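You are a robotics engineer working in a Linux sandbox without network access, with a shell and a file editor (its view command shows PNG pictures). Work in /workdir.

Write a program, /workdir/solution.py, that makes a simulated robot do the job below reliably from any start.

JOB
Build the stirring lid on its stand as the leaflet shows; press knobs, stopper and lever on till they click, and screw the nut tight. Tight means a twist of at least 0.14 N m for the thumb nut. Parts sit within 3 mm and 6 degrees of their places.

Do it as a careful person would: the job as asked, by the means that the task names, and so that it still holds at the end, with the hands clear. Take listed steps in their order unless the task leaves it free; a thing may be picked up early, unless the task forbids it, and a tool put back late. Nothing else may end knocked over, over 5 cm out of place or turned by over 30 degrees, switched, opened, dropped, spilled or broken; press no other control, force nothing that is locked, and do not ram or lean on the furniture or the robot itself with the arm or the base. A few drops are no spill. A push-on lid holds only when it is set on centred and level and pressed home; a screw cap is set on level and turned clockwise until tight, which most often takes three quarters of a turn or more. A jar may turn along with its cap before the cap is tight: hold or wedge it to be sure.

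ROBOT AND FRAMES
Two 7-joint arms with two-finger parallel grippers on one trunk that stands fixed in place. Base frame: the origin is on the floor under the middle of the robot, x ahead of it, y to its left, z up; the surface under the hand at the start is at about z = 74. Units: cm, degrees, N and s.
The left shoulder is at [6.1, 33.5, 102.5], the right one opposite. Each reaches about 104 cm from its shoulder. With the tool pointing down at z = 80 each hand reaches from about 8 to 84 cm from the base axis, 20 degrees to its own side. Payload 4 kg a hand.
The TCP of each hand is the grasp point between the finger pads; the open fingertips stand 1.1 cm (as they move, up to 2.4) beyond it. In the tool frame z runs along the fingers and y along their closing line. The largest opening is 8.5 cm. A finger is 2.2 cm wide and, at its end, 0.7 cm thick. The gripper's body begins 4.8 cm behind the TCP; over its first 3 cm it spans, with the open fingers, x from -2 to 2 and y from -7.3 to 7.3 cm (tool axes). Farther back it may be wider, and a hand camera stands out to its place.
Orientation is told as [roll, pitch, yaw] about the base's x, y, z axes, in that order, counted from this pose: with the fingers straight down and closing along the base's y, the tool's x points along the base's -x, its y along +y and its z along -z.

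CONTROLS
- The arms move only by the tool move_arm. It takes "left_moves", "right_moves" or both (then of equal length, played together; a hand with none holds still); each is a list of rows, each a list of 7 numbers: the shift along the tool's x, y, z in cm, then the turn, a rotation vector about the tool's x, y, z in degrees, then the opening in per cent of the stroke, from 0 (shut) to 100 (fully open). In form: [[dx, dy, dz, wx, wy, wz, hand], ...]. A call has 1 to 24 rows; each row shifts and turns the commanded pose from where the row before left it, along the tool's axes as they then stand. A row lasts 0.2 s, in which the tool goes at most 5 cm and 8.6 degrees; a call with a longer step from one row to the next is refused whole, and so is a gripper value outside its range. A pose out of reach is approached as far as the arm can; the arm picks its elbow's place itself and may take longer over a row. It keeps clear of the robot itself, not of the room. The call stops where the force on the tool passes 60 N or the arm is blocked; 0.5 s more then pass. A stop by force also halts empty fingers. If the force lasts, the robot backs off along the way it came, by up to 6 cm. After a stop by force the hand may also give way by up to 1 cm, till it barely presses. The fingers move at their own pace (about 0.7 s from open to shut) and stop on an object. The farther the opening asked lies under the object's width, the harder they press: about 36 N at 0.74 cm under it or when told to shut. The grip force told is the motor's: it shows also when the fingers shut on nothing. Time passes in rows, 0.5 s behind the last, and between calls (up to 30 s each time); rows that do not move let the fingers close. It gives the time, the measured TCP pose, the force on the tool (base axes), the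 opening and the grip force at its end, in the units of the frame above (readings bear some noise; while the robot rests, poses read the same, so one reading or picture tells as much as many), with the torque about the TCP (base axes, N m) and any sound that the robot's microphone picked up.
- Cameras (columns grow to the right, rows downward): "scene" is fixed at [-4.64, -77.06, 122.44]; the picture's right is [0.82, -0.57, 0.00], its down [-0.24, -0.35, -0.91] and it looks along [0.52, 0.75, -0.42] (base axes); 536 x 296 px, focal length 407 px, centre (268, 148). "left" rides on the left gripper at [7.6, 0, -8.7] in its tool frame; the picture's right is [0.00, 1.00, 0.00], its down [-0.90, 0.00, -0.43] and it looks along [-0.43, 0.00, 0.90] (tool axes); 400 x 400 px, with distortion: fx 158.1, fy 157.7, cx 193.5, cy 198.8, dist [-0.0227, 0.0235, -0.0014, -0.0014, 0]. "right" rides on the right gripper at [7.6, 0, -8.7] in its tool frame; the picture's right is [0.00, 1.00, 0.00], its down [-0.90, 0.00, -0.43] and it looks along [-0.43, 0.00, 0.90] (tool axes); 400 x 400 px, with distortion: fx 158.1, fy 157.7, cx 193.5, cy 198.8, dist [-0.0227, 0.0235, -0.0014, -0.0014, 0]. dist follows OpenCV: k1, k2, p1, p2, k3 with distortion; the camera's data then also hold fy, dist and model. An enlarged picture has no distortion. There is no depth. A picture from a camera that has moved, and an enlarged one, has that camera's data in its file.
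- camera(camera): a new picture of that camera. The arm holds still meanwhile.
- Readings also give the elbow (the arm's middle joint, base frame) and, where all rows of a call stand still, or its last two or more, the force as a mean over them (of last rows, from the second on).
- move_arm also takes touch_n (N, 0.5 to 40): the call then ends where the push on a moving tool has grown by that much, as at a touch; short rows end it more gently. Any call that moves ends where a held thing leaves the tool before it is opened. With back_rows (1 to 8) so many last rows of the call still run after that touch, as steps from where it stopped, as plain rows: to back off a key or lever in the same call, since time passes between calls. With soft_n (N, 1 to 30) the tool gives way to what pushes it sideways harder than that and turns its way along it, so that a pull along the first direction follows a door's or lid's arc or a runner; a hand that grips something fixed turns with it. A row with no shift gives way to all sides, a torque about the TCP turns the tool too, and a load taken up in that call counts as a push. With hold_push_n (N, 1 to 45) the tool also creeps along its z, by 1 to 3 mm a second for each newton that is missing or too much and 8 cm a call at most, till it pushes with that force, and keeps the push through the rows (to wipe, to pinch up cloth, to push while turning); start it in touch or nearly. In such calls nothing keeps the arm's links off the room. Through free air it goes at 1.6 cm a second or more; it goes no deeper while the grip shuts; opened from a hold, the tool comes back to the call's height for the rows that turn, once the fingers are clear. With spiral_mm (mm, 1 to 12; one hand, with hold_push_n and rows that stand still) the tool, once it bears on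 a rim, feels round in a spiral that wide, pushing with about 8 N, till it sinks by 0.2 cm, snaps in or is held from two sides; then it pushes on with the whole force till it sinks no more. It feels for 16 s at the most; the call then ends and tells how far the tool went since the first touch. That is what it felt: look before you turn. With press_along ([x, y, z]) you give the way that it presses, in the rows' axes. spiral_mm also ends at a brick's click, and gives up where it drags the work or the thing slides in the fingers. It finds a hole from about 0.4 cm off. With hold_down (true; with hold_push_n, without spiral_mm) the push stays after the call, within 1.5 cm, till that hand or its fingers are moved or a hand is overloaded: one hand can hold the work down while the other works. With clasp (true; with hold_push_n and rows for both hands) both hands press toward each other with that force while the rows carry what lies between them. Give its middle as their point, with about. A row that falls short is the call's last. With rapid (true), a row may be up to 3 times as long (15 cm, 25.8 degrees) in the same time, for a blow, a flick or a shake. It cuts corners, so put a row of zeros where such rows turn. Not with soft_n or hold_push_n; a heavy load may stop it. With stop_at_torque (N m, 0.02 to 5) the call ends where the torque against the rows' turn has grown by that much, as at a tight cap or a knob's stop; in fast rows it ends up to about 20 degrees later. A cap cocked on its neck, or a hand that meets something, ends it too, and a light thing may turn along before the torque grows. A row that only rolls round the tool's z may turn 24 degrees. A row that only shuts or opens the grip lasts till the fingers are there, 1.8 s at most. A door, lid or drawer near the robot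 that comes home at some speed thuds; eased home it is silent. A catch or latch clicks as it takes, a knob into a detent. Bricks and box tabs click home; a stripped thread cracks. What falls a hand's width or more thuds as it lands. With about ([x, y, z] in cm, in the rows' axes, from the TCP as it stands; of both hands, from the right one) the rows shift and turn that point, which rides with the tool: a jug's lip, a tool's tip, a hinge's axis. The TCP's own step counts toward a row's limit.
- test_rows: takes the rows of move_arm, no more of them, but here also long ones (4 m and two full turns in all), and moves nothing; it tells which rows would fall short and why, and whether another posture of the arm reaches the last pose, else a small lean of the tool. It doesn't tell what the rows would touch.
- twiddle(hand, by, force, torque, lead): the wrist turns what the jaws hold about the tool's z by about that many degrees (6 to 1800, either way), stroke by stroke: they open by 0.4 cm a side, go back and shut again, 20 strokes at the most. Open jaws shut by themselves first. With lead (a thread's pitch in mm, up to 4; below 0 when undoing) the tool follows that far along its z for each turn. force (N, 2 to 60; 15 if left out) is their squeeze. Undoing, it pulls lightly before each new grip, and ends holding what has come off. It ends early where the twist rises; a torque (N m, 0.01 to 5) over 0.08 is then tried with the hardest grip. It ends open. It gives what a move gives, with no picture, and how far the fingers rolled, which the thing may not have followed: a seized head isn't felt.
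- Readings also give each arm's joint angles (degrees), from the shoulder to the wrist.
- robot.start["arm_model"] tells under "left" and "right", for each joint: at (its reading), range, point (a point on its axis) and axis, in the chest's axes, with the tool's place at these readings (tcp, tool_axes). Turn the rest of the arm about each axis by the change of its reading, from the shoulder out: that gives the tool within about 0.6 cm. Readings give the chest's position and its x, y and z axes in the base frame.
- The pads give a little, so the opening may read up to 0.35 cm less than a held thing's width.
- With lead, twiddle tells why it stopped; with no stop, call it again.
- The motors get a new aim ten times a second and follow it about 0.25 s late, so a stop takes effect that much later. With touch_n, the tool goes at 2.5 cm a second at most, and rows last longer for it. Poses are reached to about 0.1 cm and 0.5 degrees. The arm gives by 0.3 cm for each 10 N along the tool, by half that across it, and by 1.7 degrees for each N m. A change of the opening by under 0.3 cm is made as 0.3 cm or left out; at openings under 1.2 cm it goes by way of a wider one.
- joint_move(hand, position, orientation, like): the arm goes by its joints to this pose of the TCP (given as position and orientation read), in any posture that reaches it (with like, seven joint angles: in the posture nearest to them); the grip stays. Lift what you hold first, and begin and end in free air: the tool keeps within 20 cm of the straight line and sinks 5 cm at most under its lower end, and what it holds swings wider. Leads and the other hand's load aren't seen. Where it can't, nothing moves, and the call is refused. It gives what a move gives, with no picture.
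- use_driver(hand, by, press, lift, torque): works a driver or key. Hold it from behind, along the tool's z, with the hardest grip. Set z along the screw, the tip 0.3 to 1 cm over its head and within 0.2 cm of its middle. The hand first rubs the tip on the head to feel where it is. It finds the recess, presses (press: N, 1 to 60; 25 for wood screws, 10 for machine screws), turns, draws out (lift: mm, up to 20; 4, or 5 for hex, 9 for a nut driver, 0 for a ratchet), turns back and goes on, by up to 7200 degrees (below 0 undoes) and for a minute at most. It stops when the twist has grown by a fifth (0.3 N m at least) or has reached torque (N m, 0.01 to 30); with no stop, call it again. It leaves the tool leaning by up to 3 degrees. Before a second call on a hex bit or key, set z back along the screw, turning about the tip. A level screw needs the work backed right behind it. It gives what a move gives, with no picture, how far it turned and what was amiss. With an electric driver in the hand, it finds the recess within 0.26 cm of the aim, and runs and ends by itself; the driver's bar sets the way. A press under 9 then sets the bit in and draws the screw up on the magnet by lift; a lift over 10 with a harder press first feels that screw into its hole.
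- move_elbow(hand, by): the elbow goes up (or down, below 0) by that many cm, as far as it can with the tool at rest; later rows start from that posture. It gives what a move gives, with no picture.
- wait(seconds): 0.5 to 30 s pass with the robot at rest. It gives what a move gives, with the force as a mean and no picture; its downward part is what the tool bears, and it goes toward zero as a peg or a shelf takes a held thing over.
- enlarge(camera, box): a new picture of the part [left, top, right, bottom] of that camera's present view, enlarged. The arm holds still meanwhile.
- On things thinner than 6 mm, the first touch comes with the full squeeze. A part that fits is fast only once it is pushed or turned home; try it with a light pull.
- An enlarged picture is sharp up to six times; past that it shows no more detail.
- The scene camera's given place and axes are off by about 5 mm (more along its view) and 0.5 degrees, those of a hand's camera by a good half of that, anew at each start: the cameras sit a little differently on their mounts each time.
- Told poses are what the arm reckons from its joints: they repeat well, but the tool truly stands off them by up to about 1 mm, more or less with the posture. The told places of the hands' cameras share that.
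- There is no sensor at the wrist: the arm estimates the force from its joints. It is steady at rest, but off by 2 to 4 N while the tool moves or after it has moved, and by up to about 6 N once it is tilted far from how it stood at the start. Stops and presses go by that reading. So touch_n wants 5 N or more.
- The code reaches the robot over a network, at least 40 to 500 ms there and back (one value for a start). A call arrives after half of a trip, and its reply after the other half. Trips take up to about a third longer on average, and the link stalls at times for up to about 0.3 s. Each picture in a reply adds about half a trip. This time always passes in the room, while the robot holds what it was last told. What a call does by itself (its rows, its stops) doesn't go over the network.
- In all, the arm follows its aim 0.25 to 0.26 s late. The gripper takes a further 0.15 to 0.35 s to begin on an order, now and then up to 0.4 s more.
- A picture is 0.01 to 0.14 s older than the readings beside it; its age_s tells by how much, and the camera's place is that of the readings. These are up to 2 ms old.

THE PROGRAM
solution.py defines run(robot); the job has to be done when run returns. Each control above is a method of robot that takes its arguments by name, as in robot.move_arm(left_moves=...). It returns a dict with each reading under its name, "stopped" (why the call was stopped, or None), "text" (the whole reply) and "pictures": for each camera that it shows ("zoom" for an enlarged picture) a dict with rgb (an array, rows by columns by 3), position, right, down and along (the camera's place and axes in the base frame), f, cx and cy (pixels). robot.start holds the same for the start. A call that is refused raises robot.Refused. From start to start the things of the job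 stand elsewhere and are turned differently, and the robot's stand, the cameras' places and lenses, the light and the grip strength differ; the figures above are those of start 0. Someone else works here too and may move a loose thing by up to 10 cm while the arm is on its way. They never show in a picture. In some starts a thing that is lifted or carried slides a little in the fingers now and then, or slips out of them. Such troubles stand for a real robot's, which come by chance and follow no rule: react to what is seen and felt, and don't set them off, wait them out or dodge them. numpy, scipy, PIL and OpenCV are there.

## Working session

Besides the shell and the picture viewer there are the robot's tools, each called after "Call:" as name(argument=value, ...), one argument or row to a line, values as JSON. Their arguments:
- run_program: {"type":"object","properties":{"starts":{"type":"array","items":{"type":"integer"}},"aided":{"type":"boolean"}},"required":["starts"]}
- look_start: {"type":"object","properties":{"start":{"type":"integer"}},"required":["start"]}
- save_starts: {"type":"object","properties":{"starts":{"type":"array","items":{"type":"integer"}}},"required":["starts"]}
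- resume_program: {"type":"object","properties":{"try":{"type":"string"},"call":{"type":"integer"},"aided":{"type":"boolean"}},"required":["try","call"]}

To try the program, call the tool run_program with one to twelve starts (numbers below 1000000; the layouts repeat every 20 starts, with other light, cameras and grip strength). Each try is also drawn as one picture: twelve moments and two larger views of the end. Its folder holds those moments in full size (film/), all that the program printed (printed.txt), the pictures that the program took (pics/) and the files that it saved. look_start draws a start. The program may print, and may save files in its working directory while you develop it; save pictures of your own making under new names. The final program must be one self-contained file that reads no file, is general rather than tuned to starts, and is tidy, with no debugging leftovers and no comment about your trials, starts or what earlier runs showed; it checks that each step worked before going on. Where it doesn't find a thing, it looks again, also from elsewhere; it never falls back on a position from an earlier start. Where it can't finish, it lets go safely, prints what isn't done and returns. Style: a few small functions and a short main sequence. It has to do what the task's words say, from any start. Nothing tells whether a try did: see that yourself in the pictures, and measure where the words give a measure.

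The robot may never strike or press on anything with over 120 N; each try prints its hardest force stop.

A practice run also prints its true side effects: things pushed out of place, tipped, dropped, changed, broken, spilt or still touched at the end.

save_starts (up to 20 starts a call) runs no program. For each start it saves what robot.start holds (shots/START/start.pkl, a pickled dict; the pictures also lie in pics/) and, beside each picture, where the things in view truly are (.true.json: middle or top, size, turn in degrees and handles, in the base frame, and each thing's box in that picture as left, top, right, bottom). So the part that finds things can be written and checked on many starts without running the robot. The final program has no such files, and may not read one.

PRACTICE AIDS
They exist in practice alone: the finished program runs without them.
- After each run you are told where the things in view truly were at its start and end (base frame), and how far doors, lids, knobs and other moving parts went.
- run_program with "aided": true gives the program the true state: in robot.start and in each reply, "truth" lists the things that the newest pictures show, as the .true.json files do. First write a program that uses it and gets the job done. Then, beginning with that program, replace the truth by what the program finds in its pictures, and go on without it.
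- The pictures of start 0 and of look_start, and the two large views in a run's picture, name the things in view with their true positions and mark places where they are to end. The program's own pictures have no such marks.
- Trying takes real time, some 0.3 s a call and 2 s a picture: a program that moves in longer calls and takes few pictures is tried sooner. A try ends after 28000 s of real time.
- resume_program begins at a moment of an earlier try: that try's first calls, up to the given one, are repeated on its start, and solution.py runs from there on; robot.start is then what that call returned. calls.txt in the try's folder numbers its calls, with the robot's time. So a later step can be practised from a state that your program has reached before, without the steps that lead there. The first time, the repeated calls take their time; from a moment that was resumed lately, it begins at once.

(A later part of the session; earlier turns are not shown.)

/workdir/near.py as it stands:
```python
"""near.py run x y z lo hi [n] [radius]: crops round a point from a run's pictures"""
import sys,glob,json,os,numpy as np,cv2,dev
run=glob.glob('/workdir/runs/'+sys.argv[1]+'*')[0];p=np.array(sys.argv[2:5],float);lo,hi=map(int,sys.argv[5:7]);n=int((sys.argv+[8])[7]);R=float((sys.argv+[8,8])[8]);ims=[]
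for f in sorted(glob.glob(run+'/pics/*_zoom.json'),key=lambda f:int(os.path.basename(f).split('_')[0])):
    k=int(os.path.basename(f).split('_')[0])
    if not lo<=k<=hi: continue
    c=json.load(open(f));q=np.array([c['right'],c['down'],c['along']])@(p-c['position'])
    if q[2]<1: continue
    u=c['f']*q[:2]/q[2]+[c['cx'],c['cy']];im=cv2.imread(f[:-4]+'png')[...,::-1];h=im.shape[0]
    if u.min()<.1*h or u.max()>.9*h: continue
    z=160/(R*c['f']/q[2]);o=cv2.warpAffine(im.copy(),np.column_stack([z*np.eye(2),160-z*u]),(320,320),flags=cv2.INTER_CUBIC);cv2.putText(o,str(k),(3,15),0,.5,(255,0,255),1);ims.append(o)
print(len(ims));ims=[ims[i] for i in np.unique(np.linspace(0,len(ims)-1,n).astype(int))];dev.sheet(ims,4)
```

View /workdir/v/a.png

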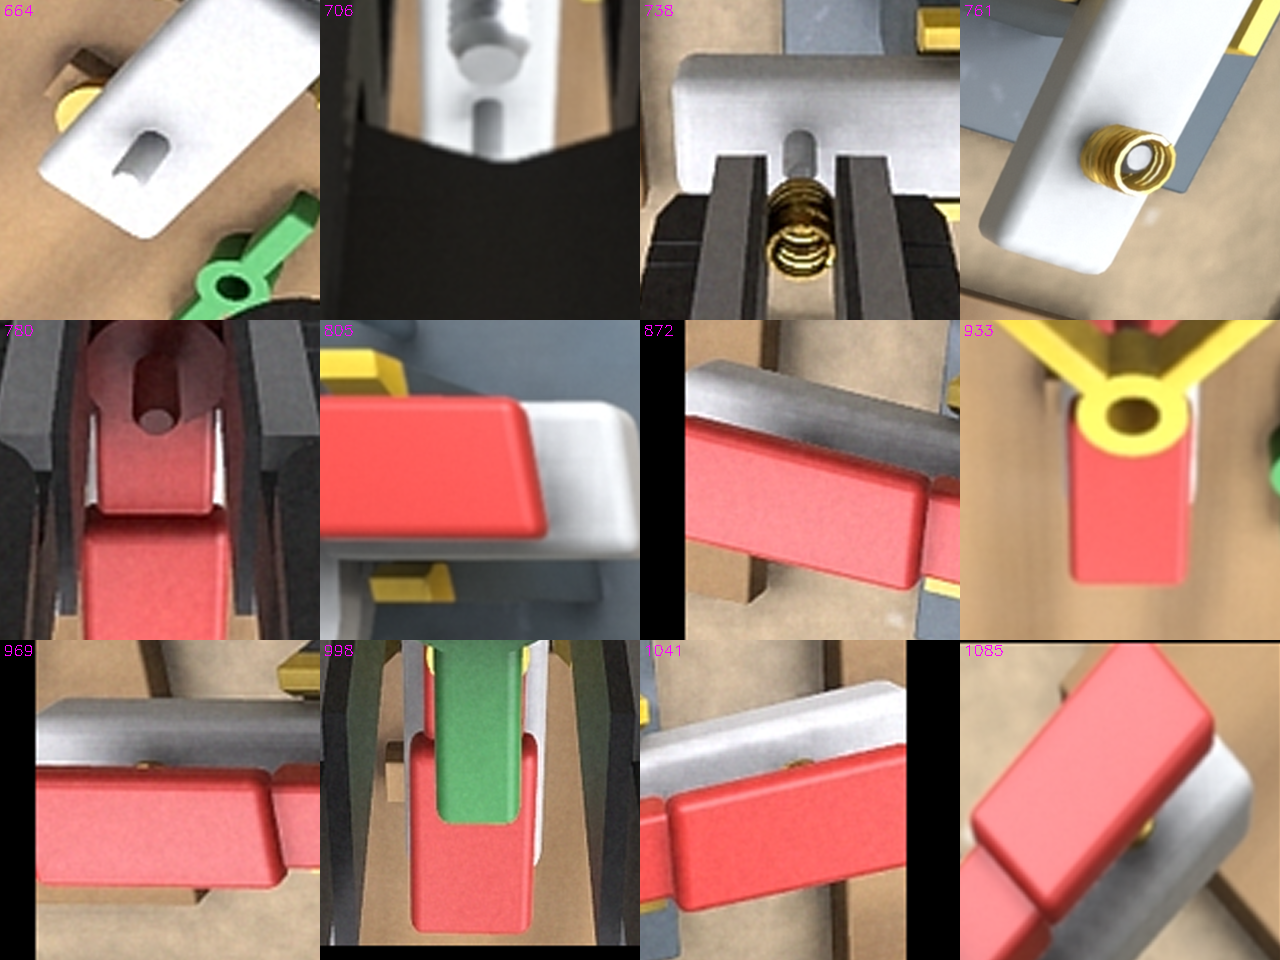

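View /workdir/runs/058_start59/film.png

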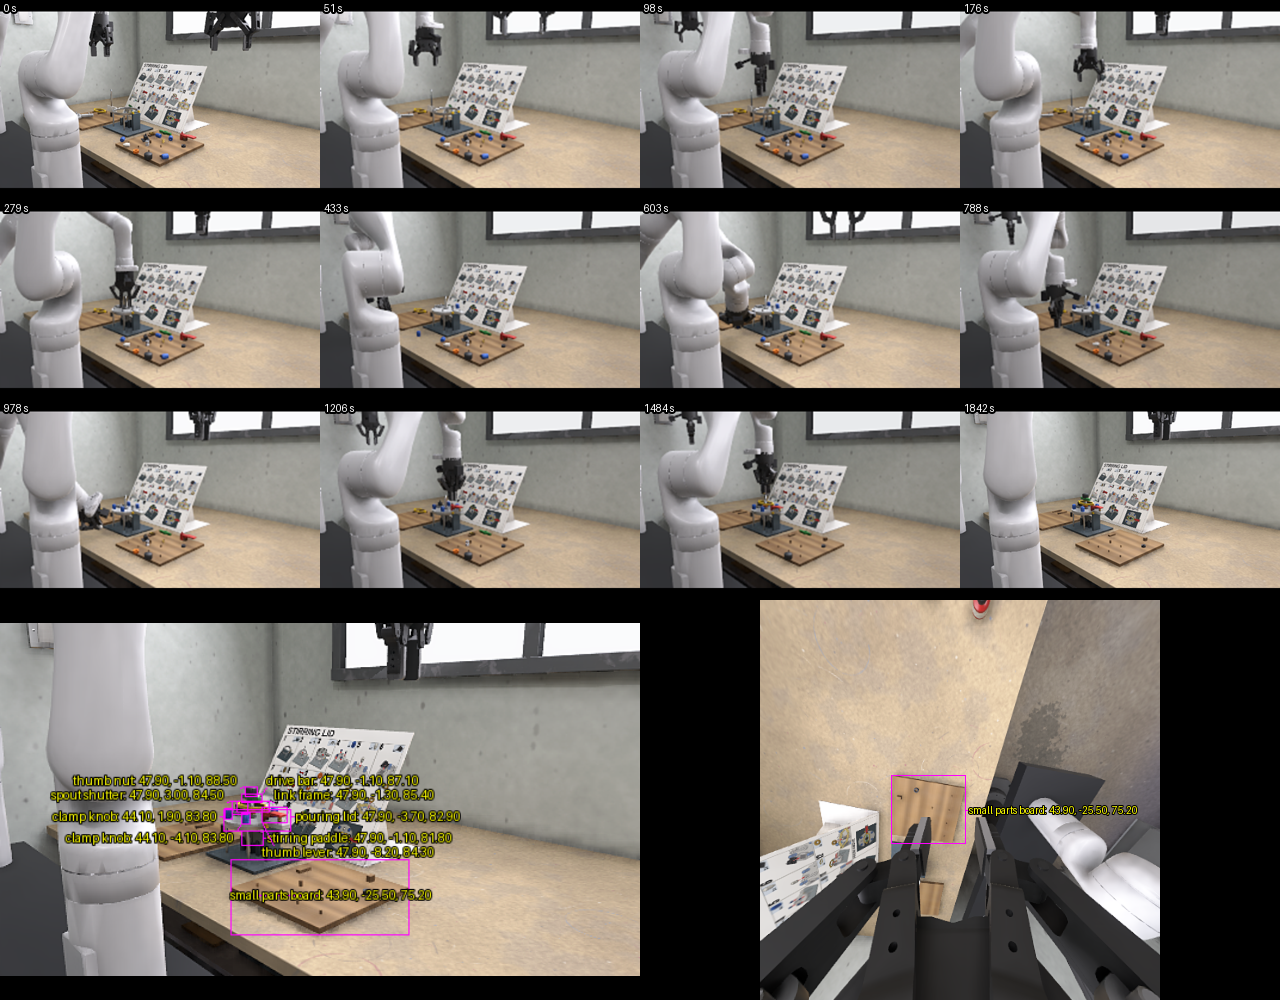

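Call:
run_program(
  starts=[69,70,71,72,73,74,75,76,77,78],
)

```text
start 69: the program ran to its end; ended at 2162 s after 1411 calls; force stops 0; side effects: none; picture: runs/059_start69/film.png
truly, at the start (base frame, cm): stirring paddle middle [51.9, 36.1, 81.9], turned -91.0 degrees; pouring lid middle [36.2, 37.2, 76.6], turned -106.0 degrees; spout shutter middle [47.4, -7.9, 76.4], turned -90.0 degrees; short spring middle [39.9, -14.7, 75.8], turned -62.0 degrees; link frame middle [52.1, 46.9, 76.3], turned -91.0 degrees; shaft seal middle [51.1, -23.6, 74.4], turned -67.0 degrees; long spring middle [52.6, -10.2, 76.1], turned 55.0 degrees; thrust washer middle [47.4, -2.7, 76.1], turned -90.0 degrees; drive bar middle [52.4, -5.0, 75.7], turned -90.0 degrees; clamp knob middle [35.3, 2.8, 74.7], turned 100.0 degrees; clamp knob middle [46.5, -12.4, 75.9], turned -77.0 degrees; clamp knob middle [40.0, -10.8, 75.9], turned -85.0 degrees; clamp knob middle [30.8, -13.1, 74.7], turned 116.0 degrees; vent stopper middle [47.4, -18.3, 76.3], turned -90.0 degrees; thumb lever middle [52.4, -16.0, 76.7], turned -90.0 degrees; thumb nut middle [31.7, -7.0, 75.4], turned 152.0 degrees
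truly, at the end (base frame, cm): stirring paddle middle [47.9, 14.1, 81.8], turned -89.0 degrees; pouring lid middle [47.9, 11.5, 82.9], turned -90.0 degrees; spout shutter middle [47.9, 18.1, 84.5], turned -90.0 degrees; link frame middle [47.8, 13.8, 85.4], turned -89.0 degrees; shaft seal middle [47.9, 14.1, 84.0], turned 10.0 degrees; long spring middle [47.8, 14.1, 85.3], turned 125.0 degrees; thrust washer middle [47.9, 14.2, 86.4], turned -73.0 degrees; drive bar middle [47.9, 14.2, 87.1], turned -90.0 degrees; clamp knob middle [44.1, 11.1, 83.8], turned 115.0 degrees; clamp knob middle [44.0, 17.1, 83.8], turned -94.0 degrees; clamp knob middle [51.7, 11.1, 83.8], turned -22.0 degrees; clamp knob middle [51.6, 17.1, 83.8], turned -62.0 degrees; vent stopper middle [51.5, 14.1, 83.9], turned -80.0 degrees; thumb lever middle [47.9, 7.0, 84.3], turned -90.0 degrees; thumb nut middle [47.9, 14.1, 88.5], turned 136.0 degrees; paddle board middle [44.5, 41.2, 75.6], turned -91.0 degrees
Trying again, as the washer was not gripped as planned.
Trying again, as the washer was not gripped as planned.
Trying again, as the washer was not gripped as planned.
Trying again, as the washer was not gripped as planned.
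Trying again, as the washer was not gripped as planned.
Trying again, as the washer was not gripped as planned.

start 70: the program ran to its end; ended at 2012 s after 1180 calls; force stops 0; side effects: none; picture: runs/059_start70/film.png
truly, at the start (base frame, cm): stirring paddle middle [50.7, 26.5, 81.9], turned -85.0 degrees; pouring lid middle [36.0, 34.6, 76.6], turned 69.0 degrees; spout shutter middle [47.4, -12.9, 76.4], turned -90.0 degrees; short spring middle [45.7, -20.5, 75.8], turned -60.0 degrees; link frame middle [49.8, 37.3, 76.3], turned -85.0 degrees; shaft seal middle [37.4, -6.0, 75.6], turned -145.0 degrees; long spring middle [42.3, -15.3, 76.1], turned -14.0 degrees; thrust washer middle [47.4, -7.7, 76.1], turned -90.0 degrees; drive bar middle [52.4, -10.0, 75.7], turned -90.0 degrees; clamp knob middle [29.1, -12.8, 74.7], turned 106.0 degrees; clamp knob middle [42.0, -19.5, 75.9], turned 23.0 degrees; clamp knob middle [36.4, -18.1, 76.2], turned -90.0 degrees; clamp knob middle [31.0, -15.2, 74.7], turned 164.0 degrees; vent stopper middle [33.2, -21.5, 75.8], turned -136.0 degrees; thumb lever middle [52.4, -21.0, 76.7], turned -90.0 degrees; thumb nut middle [43.3, -24.8, 76.0], turned 32.0 degrees
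truly, at the end (base frame, cm): stirring paddle middle [47.9, 9.1, 81.7], turned -89.0 degrees; pouring lid middle [47.9, 6.4, 82.9], turned -90.0 degrees; spout shutter middle [47.9, 13.1, 84.5], turned -90.0 degrees; short spring middle [48.0, -0.1, 84.0], turned 25.0 degrees; link frame middle [48.0, 8.8, 85.4], turned -90.0 degrees; shaft seal middle [47.9, 9.0, 84.0], turned -170.0 degrees; long spring middle [47.9, 9.0, 85.3], turned 135.0 degrees; thrust washer middle [47.9, 9.0, 86.4], turned -95.0 degrees; drive bar middle [47.9, 9.0, 87.1], turned -88.0 degrees; clamp knob middle [51.7, 12.0, 83.8], turned -141.0 degrees; clamp knob middle [44.2, 6.0, 83.8], turned -102.0 degrees; clamp knob middle [51.8, 6.0, 83.8], turned -59.0 degrees; clamp knob middle [44.1, 12.0, 83.8], turned 138.0 degrees; vent stopper middle [51.5, 9.0, 83.9], turned -85.0 degrees; thumb lever middle [47.9, 1.9, 84.3], turned -90.0 degrees; thumb nut middle [47.9, 9.1, 88.5], turned 28.0 degrees
Trying again, as the long spring does not go down on its seat.
Trying again, as the washer was not gripped as planned.
Trying again, as the washer slipped in the fingers.

start 71: the program ran to its end; ended at 1820 s after 975 calls; force stops 0; side effects: none; picture: runs/059_start71/film.png
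truly, at the start (base frame, cm): stirring paddle middle [54.1, 29.3, 81.9], turned -86.0 degrees; pouring lid middle [41.7, 33.8, 76.6], turned -86.0 degrees; spout shutter middle [52.4, -12.9, 76.4], turned -90.0 degrees; short spring middle [45.6, -8.0, 75.8], turned 65.0 degrees; link frame middle [53.3, 40.1, 76.3], turned -86.0 degrees; shaft seal middle [39.8, -3.8, 75.0], turned -90.0 degrees; long spring middle [46.9, -19.4, 76.1], turned 166.0 degrees; thrust washer middle [52.4, -7.7, 76.1], turned -90.0 degrees; drive bar middle [57.7, -12.5, 75.7], turned 67.0 degrees; clamp knob middle [40.4, -19.5, 75.9], turned -47.0 degrees; clamp knob middle [41.4, -12.9, 76.2], turned -90.0 degrees; clamp knob middle [52.0, -18.3, 75.9], turned -1.0 degrees; clamp knob middle [40.0, -27.2, 75.0], turned -112.0 degrees; vent stopper middle [44.7, -24.3, 75.8], turned -49.0 degrees; thumb lever middle [57.4, -21.0, 76.7], turned -90.0 degrees; thumb nut middle [33.5, -9.2, 74.8], turned -177.0 degrees
truly, at the end (base frame, cm): stirring paddle middle [52.9, 9.0, 81.8], turned -89.0 degrees; pouring lid middle [52.9, 6.3, 82.9], turned -89.0 degrees; spout shutter middle [52.8, 13.1, 84.5], turned -89.0 degrees; short spring middle [53.0, -0.3, 84.0], turned 49.0 degrees; link frame middle [52.9, 8.7, 85.4], turned -89.0 degrees; shaft seal middle [52.9, 8.9, 84.0], turned -35.0 degrees; long spring middle [52.8, 8.9, 85.3], turned -143.0 degrees; thrust washer middle [52.9, 8.9, 86.4], turned -117.0 degrees; drive bar middle [52.8, 9.0, 87.1], turned 91.0 degrees; clamp knob middle [49.1, 5.8, 83.8], turned 139.0 degrees; clamp knob middle [56.7, 6.0, 83.8], turned -163.0 degrees; clamp knob middle [49.0, 11.8, 83.8], turned 168.0 degrees; clamp knob middle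 [56.6, 12.0, 83.8], turned 6.0 degrees; vent stopper middle [56.5, 9.0, 83.9], turned 33.0 degrees; thumb lever middle [53.0, 1.8, 84.3], turned -89.0 degrees; thumb nut middle [52.9, 8.9, 88.5], turned 130.0 degrees

start 72: the program ran to its end; ended at 2333 s after 1309 calls; force stops 0; side effects: none; picture: runs/059_start72/film.png
truly, at the start (base frame, cm): stirring paddle middle [46.0, 28.4, 81.9], turned -88.0 degrees; pouring lid middle [31.5, 32.9, 76.6], turned -62.0 degrees; spout shutter middle [42.4, -12.9, 76.4], turned -90.0 degrees; short spring middle [42.6, -18.5, 75.8], turned -134.0 degrees; link frame middle [45.5, 39.2, 76.3], turned -88.0 degrees; shaft seal middle [32.0, -3.8, 74.9], turned -166.0 degrees; long spring middle [36.9, -12.9, 76.1], turned -90.0 degrees; thrust washer middle [42.4, -7.7, 76.1], turned -90.0 degrees; drive bar middle [47.4, -10.0, 75.7], turned -90.0 degrees; clamp knob middle [31.4, -7.7, 76.2], turned -90.0 degrees; clamp knob middle [31.4, -12.9, 76.2], turned -90.0 degrees; clamp knob middle [33.9, -15.8, 75.9], turned -55.0 degrees; clamp knob middle [43.6, -25.0, 75.9], turned 122.0 degrees; vent stopper middle [29.0, -17.9, 75.8], turned -78.0 degrees; thumb lever middle [47.4, -21.0, 76.7], turned -90.0 degrees; thumb nut middle [30.5, -25.5, 76.0], turned 31.0 degrees
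truly, at the end (base frame, cm): stirring paddle middle [42.9, 9.0, 81.7], turned -90.0 degrees; pouring lid middle [43.0, 6.4, 82.9], turned -90.0 degrees; spout shutter middle [42.8, 13.2, 84.6], turned -90.0 degrees; short spring middle [43.0, 0.0, 84.0], turned -124.0 degrees; link frame middle [42.9, 8.8, 85.4], turned -89.0 degrees; shaft seal middle [42.9, 9.1, 84.0], turned -89.0 degrees; long spring middle [42.9, 9.1, 85.3], turned -71.0 degrees; thrust washer middle [45.2, 7.4, 83.8], turned -107.0 degrees; drive bar middle [47.4, -10.0, 75.7], turned -90.0 degrees; clamp knob middle [46.8, 6.1, 83.8], turned -63.0 degrees; clamp knob middle [46.7, 12.1, 83.8], turned -125.0 degrees; clamp knob middle [39.2, 6.0, 83.8], turned 64.0 degrees; clamp knob middle [39.1, 12.0, 83.8], turned 54.0 degrees; vent stopper middle [46.5, 9.1, 83.9], turned 165.0 degrees; thumb lever middle [42.9, 2.0, 84.3], turned -91.0 degrees; thumb nut middle [30.5, -25.5, 76.0], turned 31.0 degrees
Trying again, as the washer slipped in the fingers.
Trying again, as the washer lies where it cannot be taken.
Trying again, as the washer lies where it cannot be taken.
Trying again, as the washer lies where it cannot be taken.
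Trying again, as the washer lies where it cannot be taken.
Trying again, as the washer lies where it cannot be taken.
Trying again, as the washer lies where it cannot be taken.
Trying again, as the washer lies where it cannot be taken.
Stopped, as the washer does not get to its place. Not fitted: washer, drive bar, thumb nut.

start 73: the program ran to its end; ended at 1698 s after 950 calls; force stops 0; side effects: none; picture: runs/059_start73/film.png
truly, at the start (base frame, cm): stirring paddle middle [52.8, 34.6, 81.9], turned -96.0 degrees; pouring lid middle [39.6, 36.1, 76.6], turned -176.0 degrees; spout shutter middle [52.4, -7.9, 76.4], turned -90.0 degrees; short spring middle [42.9, -14.2, 75.8], turned -121.0 degrees; link frame middle [53.9, 45.3, 76.3], turned -96.0 degrees; shaft seal middle [37.1, -7.1, 75.0], turned -91.0 degrees; long spring middle [54.2, -12.3, 76.1], turned 89.0 degrees; thrust washer middle [52.4, -2.7, 76.1], turned -90.0 degrees; drive bar middle [57.4, -5.0, 75.7], turned -90.0 degrees; clamp knob middle [36.7, 1.2, 75.0], turned 137.0 degrees; clamp knob middle [43.4, -10.0, 75.9], turned -60.0 degrees; clamp knob middle [50.1, -13.4, 75.9], turned 20.0 degrees; clamp knob middle [47.3, -0.1, 75.9], turned -29.0 degrees; vent stopper middle [50.3, -22.6, 74.6], turned -114.0 degrees; thumb lever middle [57.4, -16.0, 76.7], turned -90.0 degrees; thumb nut middle [36.8, -20.9, 75.4], turned -107.0 degrees
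truly, at the end (base frame, cm): stirring paddle middle [52.9, 14.0, 81.8], turned -89.0 degrees; pouring lid middle [52.8, 11.4, 82.9], turned -89.0 degrees; spout shutter middle [52.8, 18.2, 84.5], turned -89.0 degrees; short spring middle [52.9, 4.9, 84.0], turned -80.0 degrees; link frame middle [52.9, 13.8, 85.4], turned -90.0 degrees; shaft seal middle [52.8, 14.0, 84.0], turned 136.0 degrees; long spring middle [52.8, 14.0, 85.3], turned 154.0 degrees; thrust washer middle [52.8, 14.0, 86.4], turned 1.0 degrees; drive bar middle [52.8, 14.0, 87.1], turned -89.0 degrees; clamp knob middle [56.6, 11.1, 83.8], turned -98.0 degrees; clamp knob middle [48.9, 17.0, 83.8], turned -146.0 degrees; clamp knob middle [49.0, 11.0, 83.8], turned -123.0 degrees; clamp knob middle [56.5, 17.1, 83.8], turned -96.0 degrees; vent stopper middle [56.4, 14.1, 83.9], turned -82.0 degrees; thumb lever middle [52.8, 6.9, 84.3], turned -91.0 degrees; thumb nut middle [52.8, 14.0, 88.5], turned -170.0 degrees
Trying again, as the washer was not gripped as planned.

start 74: the program ran to its end; ended at 1896 s after 1119 calls; force stops 0; side effects: none; picture: runs/059_start74/film.png
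truly, at the start (base frame, cm): stirring paddle middle [45.4, 30.7, 81.9], turned -86.0 degrees; pouring lid middle [29.7, 33.0, 76.6], turned -177.0 degrees; spout shutter middle [42.4, -12.9, 76.4], turned -90.0 degrees; short spring middle [32.7, -20.5, 75.8], turned -163.0 degrees; link frame middle [44.8, 41.5, 76.3], turned -86.0 degrees; shaft seal middle [29.8, -27.0, 74.9], turned 176.0 degrees; long spring middle [36.9, -12.9, 76.1], turned -90.0 degrees; thrust washer middle [42.4, -7.7, 76.1], turned -90.0 degrees; drive bar middle [47.4, -10.0, 75.7], turned -90.0 degrees; clamp knob middle [39.4, -30.7, 74.7], turned -21.0 degrees; clamp knob middle [41.3, -18.2, 75.9], turned 125.0 degrees; clamp knob middle [33.4, -17.7, 75.9], turned 156.0 degrees; clamp knob middle [27.0, -19.7, 75.0], turned -67.0 degrees; vent stopper middle [26.9, -14.4, 74.6], turned -87.0 degrees; thumb lever middle [47.2, -18.9, 76.1], turned 174.0 degrees; thumb nut middle [35.4, -24.2, 76.0], turned 126.0 degrees
truly, at the end (base frame, cm): stirring paddle middle [42.9, 9.0, 81.7], turned -89.0 degrees; pouring lid middle [42.9, 6.3, 82.9], turned -89.0 degrees; spout shutter middle [42.8, 13.1, 84.5], turned -89.0 degrees; short spring middle [43.0, -0.2, 84.0], turned -160.0 degrees; link frame middle [42.8, 8.8, 85.4], turned -89.0 degrees; shaft seal middle [42.9, 9.0, 84.0], turned -103.0 degrees; long spring middle [42.8, 9.0, 85.3], turned -68.0 degrees; thrust washer middle [42.9, 9.0, 86.4], turned -31.0 degrees; drive bar middle [42.9, 9.0, 87.1], turned -89.0 degrees; clamp knob middle [39.1, 5.9, 83.8], turned 10.0 degrees; clamp knob middle [46.7, 12.0, 83.8], turned 156.0 degrees; clamp knob middle [39.1, 11.9, 83.8], turned -154.0 degrees; clamp knob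 middle [46.7, 6.0, 83.8], turned 47.0 degrees; vent stopper middle [46.5, 9.0, 83.9], turned 165.0 degrees; thumb lever middle [43.0, 1.9, 84.3], turned -88.0 degrees; thumb nut middle [42.9, 9.0, 88.5], turned -175.0 degrees

start 75: the program ran to its end; ended at 2061 s after 1134 calls; force stops 0; side effects: none; picture: runs/059_start75/film.png
truly, at the start (base frame, cm): stirring paddle middle [51.5, 28.9, 81.9], turned -81.0 degrees; pouring lid middle [37.2, 30.2, 76.6], turned 70.0 degrees; spout shutter middle [47.4, -17.9, 76.4], turned -90.0 degrees; short spring middle [44.4, -21.2, 75.8], turned -96.0 degrees; link frame middle [49.8, 39.5, 76.3], turned -81.0 degrees; shaft seal middle [32.4, -9.6, 74.9], turned -104.0 degrees; long spring middle [40.1, -26.0, 76.1], turned -150.0 degrees; thrust washer middle [47.4, -12.7, 76.1], turned -90.0 degrees; drive bar middle [52.4, -15.0, 75.7], turned -90.0 degrees; clamp knob middle [39.4, -5.2, 74.7], turned -60.0 degrees; clamp knob middle [41.6, -14.8, 75.9], turned -88.0 degrees; clamp knob middle [40.1, -20.0, 75.9], turned -79.0 degrees; clamp knob middle [35.0, -15.0, 75.9], turned -23.0 degrees; vent stopper middle [47.3, -30.9, 75.8], turned 179.0 degrees; thumb lever middle [52.4, -26.0, 76.7], turned -90.0 degrees; thumb nut middle [44.7, -27.1, 76.0], turned 71.0 degrees
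truly, at the end (base frame, cm): stirring paddle middle [47.9, 4.0, 81.7], turned -90.0 degrees; pouring lid middle [47.9, 1.4, 82.9], turned -91.0 degrees; spout shutter middle [48.0, 8.1, 84.5], turned -91.0 degrees; short spring middle [47.7, -5.2, 84.0], turned -101.0 degrees; link frame middle [48.0, 3.7, 85.4], turned -91.0 degrees; shaft seal middle [47.9, 4.0, 84.0], turned 59.0 degrees; long spring middle [47.9, 4.0, 85.3], turned -47.0 degrees; thrust washer middle [47.9, 4.0, 86.4], turned -111.0 degrees; drive bar middle [47.9, 4.0, 87.1], turned -91.0 degrees; clamp knob middle [51.7, 1.0, 83.8], turned -27.0 degrees; clamp knob middle [44.2, 7.1, 83.8], turned 130.0 degrees; clamp knob middle [44.1, 1.1, 83.8], turned 163.0 degrees; clamp knob middle [51.8, 7.0, 83.8], turned 150.0 degrees; vent stopper middle [51.5, 4.0, 83.9], turned -1.0 degrees; thumb lever middle [47.8, -3.1, 84.3], turned -91.0 degrees; thumb nut middle [47.9, 4.0, 88.5], turned 102.0 degrees
Trying again, as the lever has swung round in the fingers.

start 76: the program ran to its end; ended at 1848 s after 1124 calls; force stops 0; side effects: none; picture: runs/059_start76/film.png
truly, at the start (base frame, cm): stirring paddle middle [46.2, 27.0, 81.9], turned -95.0 degrees; pouring lid middle [32.7, 35.9, 76.6], turned -64.0 degrees; spout shutter middle [42.4, -12.9, 76.4], turned -90.0 degrees; short spring middle [32.4, -21.2, 75.8], turned -142.0 degrees; link frame middle [47.1, 37.8, 76.3], turned -95.0 degrees; shaft seal middle [37.3, -5.0, 75.6], turned -5.0 degrees; long spring middle [39.0, -13.5, 76.1], turned -91.0 degrees; thrust washer middle [42.4, -7.7, 76.1], turned -90.0 degrees; drive bar middle [47.4, -10.0, 75.7], turned -90.0 degrees; clamp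 knob middle [24.2, -12.4, 74.7], turned -152.0 degrees; clamp knob middle [39.9, -18.6, 75.9], turned 11.0 degrees; clamp knob middle [34.0, -18.2, 75.9], turned 69.0 degrees; clamp knob middle [35.4, -28.4, 74.7], turned -115.0 degrees; vent stopper middle [38.4, -28.3, 74.6], turned -19.0 degrees; thumb lever middle [48.2, -18.0, 76.1], turned -33.0 degrees; thumb nut middle [28.0, -21.4, 76.0], turned -76.0 degrees
truly, at the end (base frame, cm): stirring paddle middle [42.9, 9.0, 81.8], turned -89.0 degrees; pouring lid middle [42.9, 6.3, 82.9], turned -90.0 degrees; spout shutter middle [42.9, 13.0, 84.5], turned -90.0 degrees; short spring middle [43.0, -0.2, 84.0], turned -119.0 degrees; link frame middle [42.9, 8.7, 85.4], turned -90.0 degrees; shaft seal middle [42.9, 9.0, 84.0], turned -76.0 degrees; long spring middle [42.8, 8.9, 85.3], turned -71.0 degrees; thrust washer middle [42.9, 8.9, 86.4], turned -24.0 degrees; drive bar middle [42.8, 8.9, 87.1], turned -91.0 degrees; clamp knob middle [39.1, 5.9, 83.8], turned 75.0 degrees; clamp knob middle [46.7, 12.0, 83.8], turned 171.0 degrees; clamp knob middle [46.7, 6.0, 83.8], turned 78.0 degrees; clamp knob middle [39.1, 11.9, 83.8], turned -175.0 degrees; vent stopper middle [46.5, 9.0, 83.9], turned -121.0 degrees; thumb lever middle [43.0, 1.9, 84.3], turned -88.0 degrees; thumb nut middle [42.9, 9.0, 88.5], turned -93.0 degrees
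Trying again, as the seal was not gripped as planned.

start 77: the program ran to its end; ended at 1808 s after 1045 calls; force stops 0; side effects: none; picture: runs/059_start77/film.png
truly, at the start (base frame, cm): stirring paddle middle [46.4, 25.7, 81.9], turned -90.0 degrees; pouring lid middle [35.9, 29.7, 76.6], turned 81.0 degrees; spout shutter middle [42.4, -12.9, 76.4], turned -90.0 degrees; short spring middle [41.6, -22.0, 75.8], turned -163.0 degrees; link frame middle [46.5, 36.5, 76.3], turned -90.0 degrees; shaft seal middle [36.9, -7.7, 75.6], turned -90.0 degrees; long spring middle [40.4, -17.9, 76.1], turned -175.0 degrees; thrust washer middle [42.4, -7.7, 76.1], turned -90.0 degrees; drive bar middle [47.4, -10.0, 75.7], turned -90.0 degrees; clamp knob middle [26.3, -8.9, 75.0], turned -149.0 degrees; clamp knob middle [34.0, -14.2, 75.9], turned 177.0 degrees; clamp knob middle [44.2, -16.8, 75.9], turned -77.0 degrees; clamp knob middle [31.2, -30.4, 74.7], turned 178.0 degrees; vent stopper middle [32.7, -7.8, 75.8], turned -80.0 degrees; thumb lever middle [47.4, -21.0, 76.7], turned -90.0 degrees; thumb nut middle [23.9, -11.1, 74.8], turned -130.0 degrees
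truly, at the end (base frame, cm): stirring paddle middle [42.9, 9.1, 81.8], turned -89.0 degrees; pouring lid middle [42.9, 6.5, 82.9], turned -90.0 degrees; spout shutter middle [42.9, 13.2, 84.5], turned -90.0 degrees; short spring middle [42.8, 0.0, 84.0], turned -143.0 degrees; link frame middle [42.9, 8.9, 85.4], turned -90.0 degrees; shaft seal middle [42.9, 9.1, 84.0], turned -124.0 degrees; long spring middle [42.9, 9.1, 85.3], turned -168.0 degrees; thrust washer middle [42.9, 9.2, 86.4], turned -40.0 degrees; drive bar middle [42.9, 9.2, 87.1], turned -90.0 degrees; clamp knob middle [46.7, 6.1, 83.8], turned -51.0 degrees; clamp knob middle [46.7, 12.1, 83.8], turned 62.0 degrees; clamp knob middle [39.1, 12.1, 83.8], turned 164.0 degrees; clamp knob middle [39.1, 6.1, 83.8], turned 127.0 degrees; vent stopper middle [46.5, 9.1, 83.9], turned -174.0 degrees; thumb lever middle [42.9, 2.0, 84.3], turned -91.0 degrees; thumb nut middle [42.9, 9.2, 88.5], turned -163.0 degrees

start 78: the program ran to its end; ended at 1723 s after 984 calls; force stops 0; side effects: none; picture: runs/059_start78/film.png
truly, at the start (base frame, cm): stirring paddle middle [54.6, 30.3, 81.9], turned -81.0 degrees; pouring lid middle [41.9, 33.8, 76.6], turned -81.0 degrees; spout shutter middle [53.4, -13.5, 76.4], turned 174.0 degrees; short spring middle [53.9, -18.9, 75.8], turned 155.0 degrees; link frame middle [53.0, 41.0, 76.3], turned -81.0 degrees; shaft seal middle [53.0, -25.9, 75.6], turned 7.0 degrees; long spring middle [42.9, -8.4, 76.1], turned 89.0 degrees; thrust washer middle [52.4, -7.7, 76.1], turned -90.0 degrees; drive bar middle [57.4, -10.0, 75.7], turned -90.0 degrees; clamp knob middle [41.8, -2.2, 75.0], turned 90.0 degrees; clamp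 knob middle [41.4, -12.9, 76.2], turned -90.0 degrees; clamp knob middle [49.1, -21.4, 75.9], turned 172.0 degrees; clamp knob middle [36.5, -20.3, 75.0], turned -143.0 degrees; vent stopper middle [60.9, -10.3, 74.6], turned -17.0 degrees; thumb lever middle [57.4, -21.0, 76.7], turned -90.0 degrees; thumb nut middle [33.5, -25.5, 74.8], turned 75.0 degrees
truly, at the end (base frame, cm): stirring paddle middle [52.8, 9.0, 81.8], turned -89.0 degrees; pouring lid middle [52.9, 6.4, 82.9], turned -89.0 degrees; spout shutter middle [52.8, 13.2, 84.5], turned 91.0 degrees; short spring middle [53.1, -0.2, 84.0], turned -163.0 degrees; link frame middle [52.8, 8.8, 85.4], turned -89.0 degrees; shaft seal middle [52.8, 9.1, 84.0], turned 123.0 degrees; long spring middle [52.8, 9.0, 85.3], turned 122.0 degrees; thrust washer middle [52.8, 9.1, 86.4], turned -22.0 degrees; drive bar middle [52.8, 9.1, 87.1], turned -89.0 degrees; clamp knob middle [56.5, 12.2, 83.8], turned 38.0 degrees; clamp knob middle [48.9, 12.0, 83.8], turned -85.0 degrees; clamp knob middle [49.1, 6.0, 83.8], turned 162.0 degrees; clamp knob middle [56.7, 6.2, 83.8], turned -50.0 degrees; vent stopper middle [56.4, 9.1, 83.9], turned -156.0 degrees; thumb lever middle [52.9, 2.0, 84.3], turned -89.0 degrees; thumb nut middle [52.8, 9.0, 88.5], turned -18.0 degrees
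Trying again, as the washer was not gripped as planned.
```

```bash
cd /workdir; cat pv.py cmap.py; python near.py 059_start69 47.4 -2.7 76.1 1000 2000 16 2.5
```

```text
"""pv.py RUN lo hi [cols]: zoom pictures of a run with tool poses"""
import glob,json,os,cv2,dev,sys,numpy as np
C=dev.load();run=glob.glob('runs/'+sys.argv[1]+'*')[0];lo,hi=map(int,sys.argv[2:4]);ims=[]
for k in range(lo,hi+1):
    f=f'{run}/pics/{k:03d}_zoom.png'
    if os.path.exists(f):
        im=cv2.resize(cv2.imread(f)[...,::-1],(300,300));cv2.putText(im,str(k),(3,15),0,.5,(255,0,255),1);ims.append(im)
        c=json.load(open(f[:-3]+'json'));T=C.frame(c['right'],c['down'],c['along'],c['position'])@C.inverse(C.CAMERA)
        print(k,'cam',np.round(c['position'],1),'tcp',T[:3,3].round(1),'z',T[:3,2].round(2),'tilt %.0f'%C.angle(T[:3,2],-C.Z))
dev.sheet(ims,int((sys.argv+[5])[4]))
"""cmap.py RUN lo hi: calls with their picture numbers"""
import glob,os,sys
run=glob.glob('runs/'+sys.argv[1]+'*')[0];lo,hi=map(int,sys.argv[2:4])
calls=[l.split() for l in open(run+'/calls.txt')]
Z=sorted(int(os.path.basename(f).split('_')[0]) for f in glob.glob(run+'/pics/*_zoom.json'))
print(len(Z),sum(c[3]=='enlarge' for c in calls));it=iter(Z);k=0;out=[]
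for c in calls:
    if c[3]=='enlarge': k=next(it)
    if lo<=k<=hi: out.append(f'{c[0]}@{c[1]} '+(f'pic{k}' if c[3]=='enlarge' else c[3][:5]))
print('; '.join(out))
44
```

View /workdir/v/a.png

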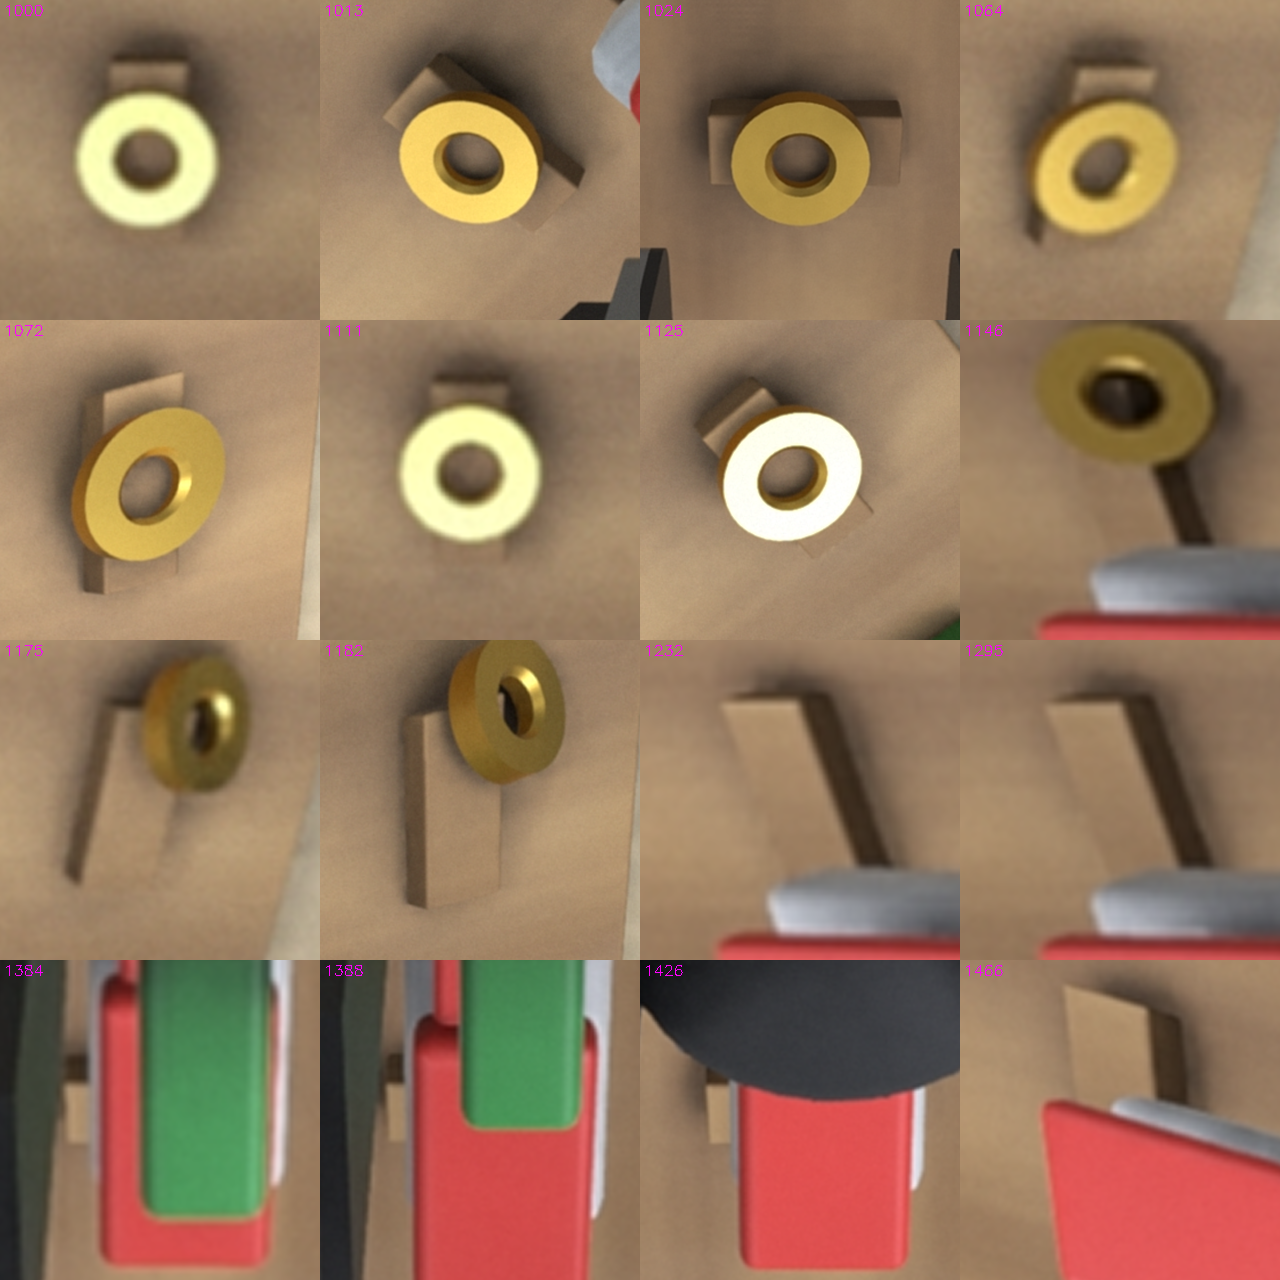

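```bash
cd /workdir; python cmap.py 059_start69 1008 1135 | fold -w 220; python pv.py 059_start69 1020 1140 8 | head -60
```

```text
509 509
946@1410.9 pic1008; 947@1411.1 pic1009; 948@1411.2 pic1010; 949@1416.0 joint; 950@1417.1 move_; 951@1417.2 pic1013; 952@1418.7 move_; 953@1418.8 pic1015; 954@1422.0 joint; 955@1423.0 move_; 956@1423.1 pic1018; 957@1427.3
 move_; 958@1430.2 joint; 959@1431.2 move_; 960@1434.0 joint; 961@1435.2 move_; 962@1435.3 pic1024; 963@1436.6 move_; 964@1439.6 move_; 965@1441.2 move_; 966@1442.5 move_; 967@1444.1 move_; 968@1445.6 move_; 969@1448.2 j
oint; 970@1450.7 joint; 971@1451.7 move_; 972@1451.8 pic1034; 973@1452.0 pic1035; 974@1452.2 pic1036; 975@1452.3 pic1037; 976@1452.5 pic1038; 977@1452.7 pic1039; 978@1455.6 joint; 979@1456.6 move_; 980@1456.7 pic1042; 98
1@1456.9 pic1043; 982@1457.1 pic1044; 983@1457.3 pic1045; 984@1457.5 pic1046; 985@1457.6 pic1047; 986@1459.1 move_; 987@1461.4 joint; 988@1463.6 joint; 989@1464.6 move_; 990@1464.7 pic1052; 991@1464.8 pic1053; 992@1465.0
 pic1054; 993@1465.2 pic1055; 994@1465.3 pic1056; 995@1465.5 pic1057; 996@1467.3 move_; 997@1467.4 pic1059; 998@1467.5 pic1060; 999@1467.7 pic1061; 1000@1467.9 pic1062; 1001@1468.0 pic1063; 1002@1468.2 pic1064; 1003@1473
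.0 joint; 1004@1474.0 move_; 1005@1474.1 pic1067; 1006@1476.1 move_; 1007@1476.2 pic1069; 1008@1479.3 joint; 1009@1480.3 move_; 1010@1480.5 pic1072; 1011@1485.4 move_; 1012@1488.2 joint; 1013@1489.2 move_; 1014@1491.3 jo
int; 1015@1493.3 joint; 1016@1494.5 move_; 1017@1494.7 pic1080; 1018@1495.8 move_; 1019@1498.9 move_; 1020@1500.5 move_; 1021@1502.0 move_; 1022@1503.7 move_; 1023@1505.4 move_; 1024@1507.9 joint; 1025@1510.4 joint; 1026
@1511.5 move_; 1027@1511.6 pic1090; 1028@1511.7 pic1091; 1029@1511.9 pic1092; 1030@1512.1 pic1093; 1031@1512.3 pic1094; 1032@1512.5 pic1095; 1033@1515.5 joint; 1034@1516.6 move_; 1035@1516.7 pic1098; 1036@1516.8 pic1099;
 1037@1517.0 pic1100; 1038@1517.2 pic1101; 1039@1517.5 pic1102; 1040@1517.7 pic1103; 1041@1519.2 move_; 1042@1521.6 joint; 1043@1523.7 joint; 1044@1524.7 move_; 1045@1524.8 pic1108; 1046@1525.0 pic1109; 1047@1525.2 pic11
10; 1048@1525.3 pic1111; 1049@1525.5 pic1112; 1050@1525.7 pic1113; 1051@1527.4 move_; 1052@1527.6 pic1115; 1053@1527.8 pic1116; 1054@1528.0 pic1117; 1055@1528.2 pic1118; 1056@1528.3 pic1119; 1057@1528.5 pic1120; 1058@153
3.2 joint; 1059@1534.3 move_; 1060@1534.4 pic1123; 1061@1536.1 move_; 1062@1536.2 pic1125; 1063@1539.3 joint; 1064@1540.3 move_; 1065@1540.4 pic1128; 1066@1543.3 move_; 1067@1547.1 joint; 1068@1550.7 joint; 1069@1551.7 m
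ove_; 1070@1551.8 pic1133; 1071@1552.9 move_; 1072@1555.9 move_; 1073@1557.7 move_; 1074@1558.9 move_; 1075@1560.7 move_; 1076@1563.2 joint; 1077@1565.2 joint; 1078@1566.2 move_; 1079@1569.0 joint; 1080@1570.0 move_
1024 cam [47.4  4.9 91.2] tcp [47.4 -2.7 82.5] z [ 0.  0. -1.] tilt 0
1034 cam [ 37.9  29.9 114.1] tcp [ 45.5  30.  105.4] z [ 0. -0. -1.] tilt 0
1035 cam [ 37.9  29.9 114.1] tcp [ 45.5  30.  105.4] z [ 0. -0. -1.] tilt 0
1036 cam [ 37.9  29.9 114.1] tcp [ 45.5  30.  105.4] z [ 0. -0. -1.] tilt 0
1037 cam [ 37.9  29.9 114.1] tcp [ 45.5  30.  105.4] z [ 0. -0. -1.] tilt 0
1038 cam [ 37.9  29.9 114.1] tcp [ 45.5  30.  105.4] z [ 0. -0. -1.] tilt 0
1039 cam [ 37.9  29.9 114.1] tcp [ 45.5  30.  105.4] z [ 0. -0. -1.] tilt 0
1042 cam [ 37.9  46.  114. ] tcp [ 45.5  46.  105.4] z [ 0.  0. -1.] tilt 0
1043 cam [ 37.9  46.  114. ] tcp [ 45.5  46.  105.4] z [ 0.  0. -1.] tilt 0
1044 cam [ 37.9  46.  114. ] tcp [ 45.5  46.  105.4] z [ 0.  0. -1.] tilt 0
1045 cam [ 37.9  46.  114. ] tcp [ 45.5  46.  105.4] z [ 0.  0. -1.] tilt 0
1046 cam [ 37.9  46.  114. ] tcp [ 45.5  46.  105.4] z [ 0.  0. -1.] tilt 0
1047 cam [ 37.9  46.  114. ] tcp [ 45.5  46.  105.4] z [ 0.  0. -1.] tilt 0
1052 cam [ 37.9  -2.  104. ] tcp [45.5 -2.1 95.3] z [-0.   -0.01 -1.  ] tilt 0
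1053 cam [ 37.9  -2.  104. ] tcp [45.5 -2.1 95.3] z [-0.   -0.01 -1.  ] tilt 0
1054 cam [ 37.9  -2.  104. ] tcp [45.5 -2.1 95.3] z [-0.   -0.01 -1.  ] tilt 0
1055 cam [ 37.9  -2.  104. ] tcp [45.5 -2.1 95.3] z [-0.   -0.01 -1.  ] tilt 0
1056 cam [ 37.9  -2.  104. ] tcp [45.5 -2.1 95.3] z [-0.   -0.01 -1.  ] tilt 0
1057 cam [ 37.9  -2.  104. ] tcp [45.5 -2.1 95.3] z [-0.   -0.01 -1.  ] tilt 0
1059 cam [ 37.9 -18.  104.1] tcp [ 45.5 -18.   95.4] z [ 0. -0. -1.] tilt 0
1060 cam [ 37.9 -18.  104.1] tcp [ 45.5 -18.   95.4] z [ 0. -0. -1.] tilt 0
1061 cam [ 38.  -18.  104.1] tcp [ 45.6 -18.   95.4] z [ 0. -0. -1.] tilt 0
1062 cam [ 38.  -17.9 104.1] tcp [ 45.6 -18.   95.4] z [ 0. -0. -1.] tilt 0
1063 cam [ 38.  -17.9 104.1] tcp [ 45.6 -18.   95.4] z [ 0. -0. -1.] tilt 0
1064 cam [ 38.  -17.9 104.1] tcp [ 45.6 -18.   95.4] z [ 0. -0. -1.] tilt 0
1067 cam [45.8  6.7 91.6] tcp [51.2  1.3 82.9] z [-0.  0. -1.] tilt 0
1069 cam [38.5 -2.6 91.9] tcp [43.9 -8.  83.2] z [ 0. -0. -1.] tilt 0
1072 cam [ 45.8 -11.9  91.6] tcp [ 53.1 -13.9  82.9] z [-0.  0. -1.] tilt 0
1080 cam [51.3  3.9 91.2] tcp [47.5 -2.7 82.5] z [-0. -0. -1.] tilt 0
1090 cam [ 38.   29.9 114.1] tcp [ 45.6  30.  105.4] z [ 0.  0. -1.] tilt 0
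1091 cam [ 37.9  29.9 114.1] tcp [ 45.6  30.  105.4] z [ 0.  0. -1.] tilt 0
1092 cam [ 37.9  29.9 114.1] tcp [ 45.6  30.  105.4] z [ 0.  0. -1.] tilt 0
1093 cam [ 37.9  29.9 114.1] tcp [ 45.6  30.  105.4] z [ 0.  0. -1.] tilt 0
1094 cam [ 37.9  29.9 114.1] tcp [ 45.6  30.  105.4] z [ 0.  0. -1.] tilt 0
1095 cam [ 37.9  29.9 114.1] tcp [ 45.6  30.  105.4] z [ 0.  0. -1.] tilt 0
1098 cam [ 37.8  45.9 114. ] tcp [ 45.5  46.  105.3] z [ 0.  0. -1.] tilt 0
1099 cam [ 37.8  45.9 114. ] tcp [ 45.5  46.  105.3] z [ 0.  0. -1.] tilt 0
1100 cam [ 37.8  45.9 114. ] tcp [ 45.5  46.  105.3] z [ 0.  0. -1.] tilt 0
1101 cam [ 37.8  45.9 114. ] tcp [ 45.5  46.  105.3] z [ 0.  0. -1.] tilt 0
1102 cam [ 37.8  45.9 114. ] tcp [ 45.5  46.  105.3] z [ 0.  0. -1.] tilt 0
1103 cam [ 37.8  45.9 114. ] tcp [ 45.5  46.  105.3] z [ 0.  0. -1.] tilt 0
1108 cam [ 37.9  -2.  104.1] tcp [45.5 -2.1 95.4] z [ 0.   -0.01 -1.  ] tilt 0
1109 cam [ 37.9  -2.  104.1] tcp [45.6 -2.1 95.4] z [ 0.   -0.01 -1.  ] tilt 0
1110 cam [ 37.9  -2.  104.1] tcp [45.6 -2.  95.4] z [ 0.   -0.01 -1.  ] tilt 0
1111 cam [ 37.9  -2.  104.1] tcp [45.6 -2.  95.4] z [ 0.   -0.01 -1.  ] tilt 0
1112 cam [ 37.9  -2.  104.1] tcp [45.6 -2.  95.4] z [ 0.   -0.01 -1.  ] tilt 0
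1113 cam [ 37.9  -2.  104.1] tcp [45.6 -2.  95.4] z [ 0.   -0.01 -1.  ] tilt 0
1115 cam [ 37.8 -18.  104.1] tcp [ 45.4 -18.   95.4] z [-0. -0. -1.] tilt 0
1116 cam [ 37.8 -17.9 104.1] tcp [ 45.4 -18.   95.4] z [-0. -0. -1.] tilt 0
1117 cam [ 37.8 -17.9 104.1] tcp [ 45.4 -18.   95.4] z [-0. -0. -1.] tilt 0
1118 cam [ 37.8 -17.9 104.1] tcp [ 45.4 -18.   95.4] z [-0. -0. -1.] tilt 0
1119 cam [ 37.8 -17.9 104.1] tcp [ 45.4 -18.   95.3] z [-0. -0. -1.] tilt 0
1120 cam [ 37.8 -17.9 104.1] tcp [ 45.4 -18.   95.3] z [-0. -0. -1.] tilt 0
1123 cam [46.   6.6 91.7] tcp [51.4  1.3 83. ] z [-0.  0. -1.] tilt 0
1125 cam [38.8 -2.7 91.9] tcp [44.1 -8.1 83.2] z [ 0.  0. -1.] tilt 0
1128 cam [ 45.9 -11.9  91.6] tcp [ 53.3 -13.9  82.9] z [ 0.01 -0.   -1.  ] tilt 0
1133 cam [50.9  4.1 91.2] tcp [47.4 -2.6 82.4] z [ 0.    0.01 -1.  ] tilt 0
```

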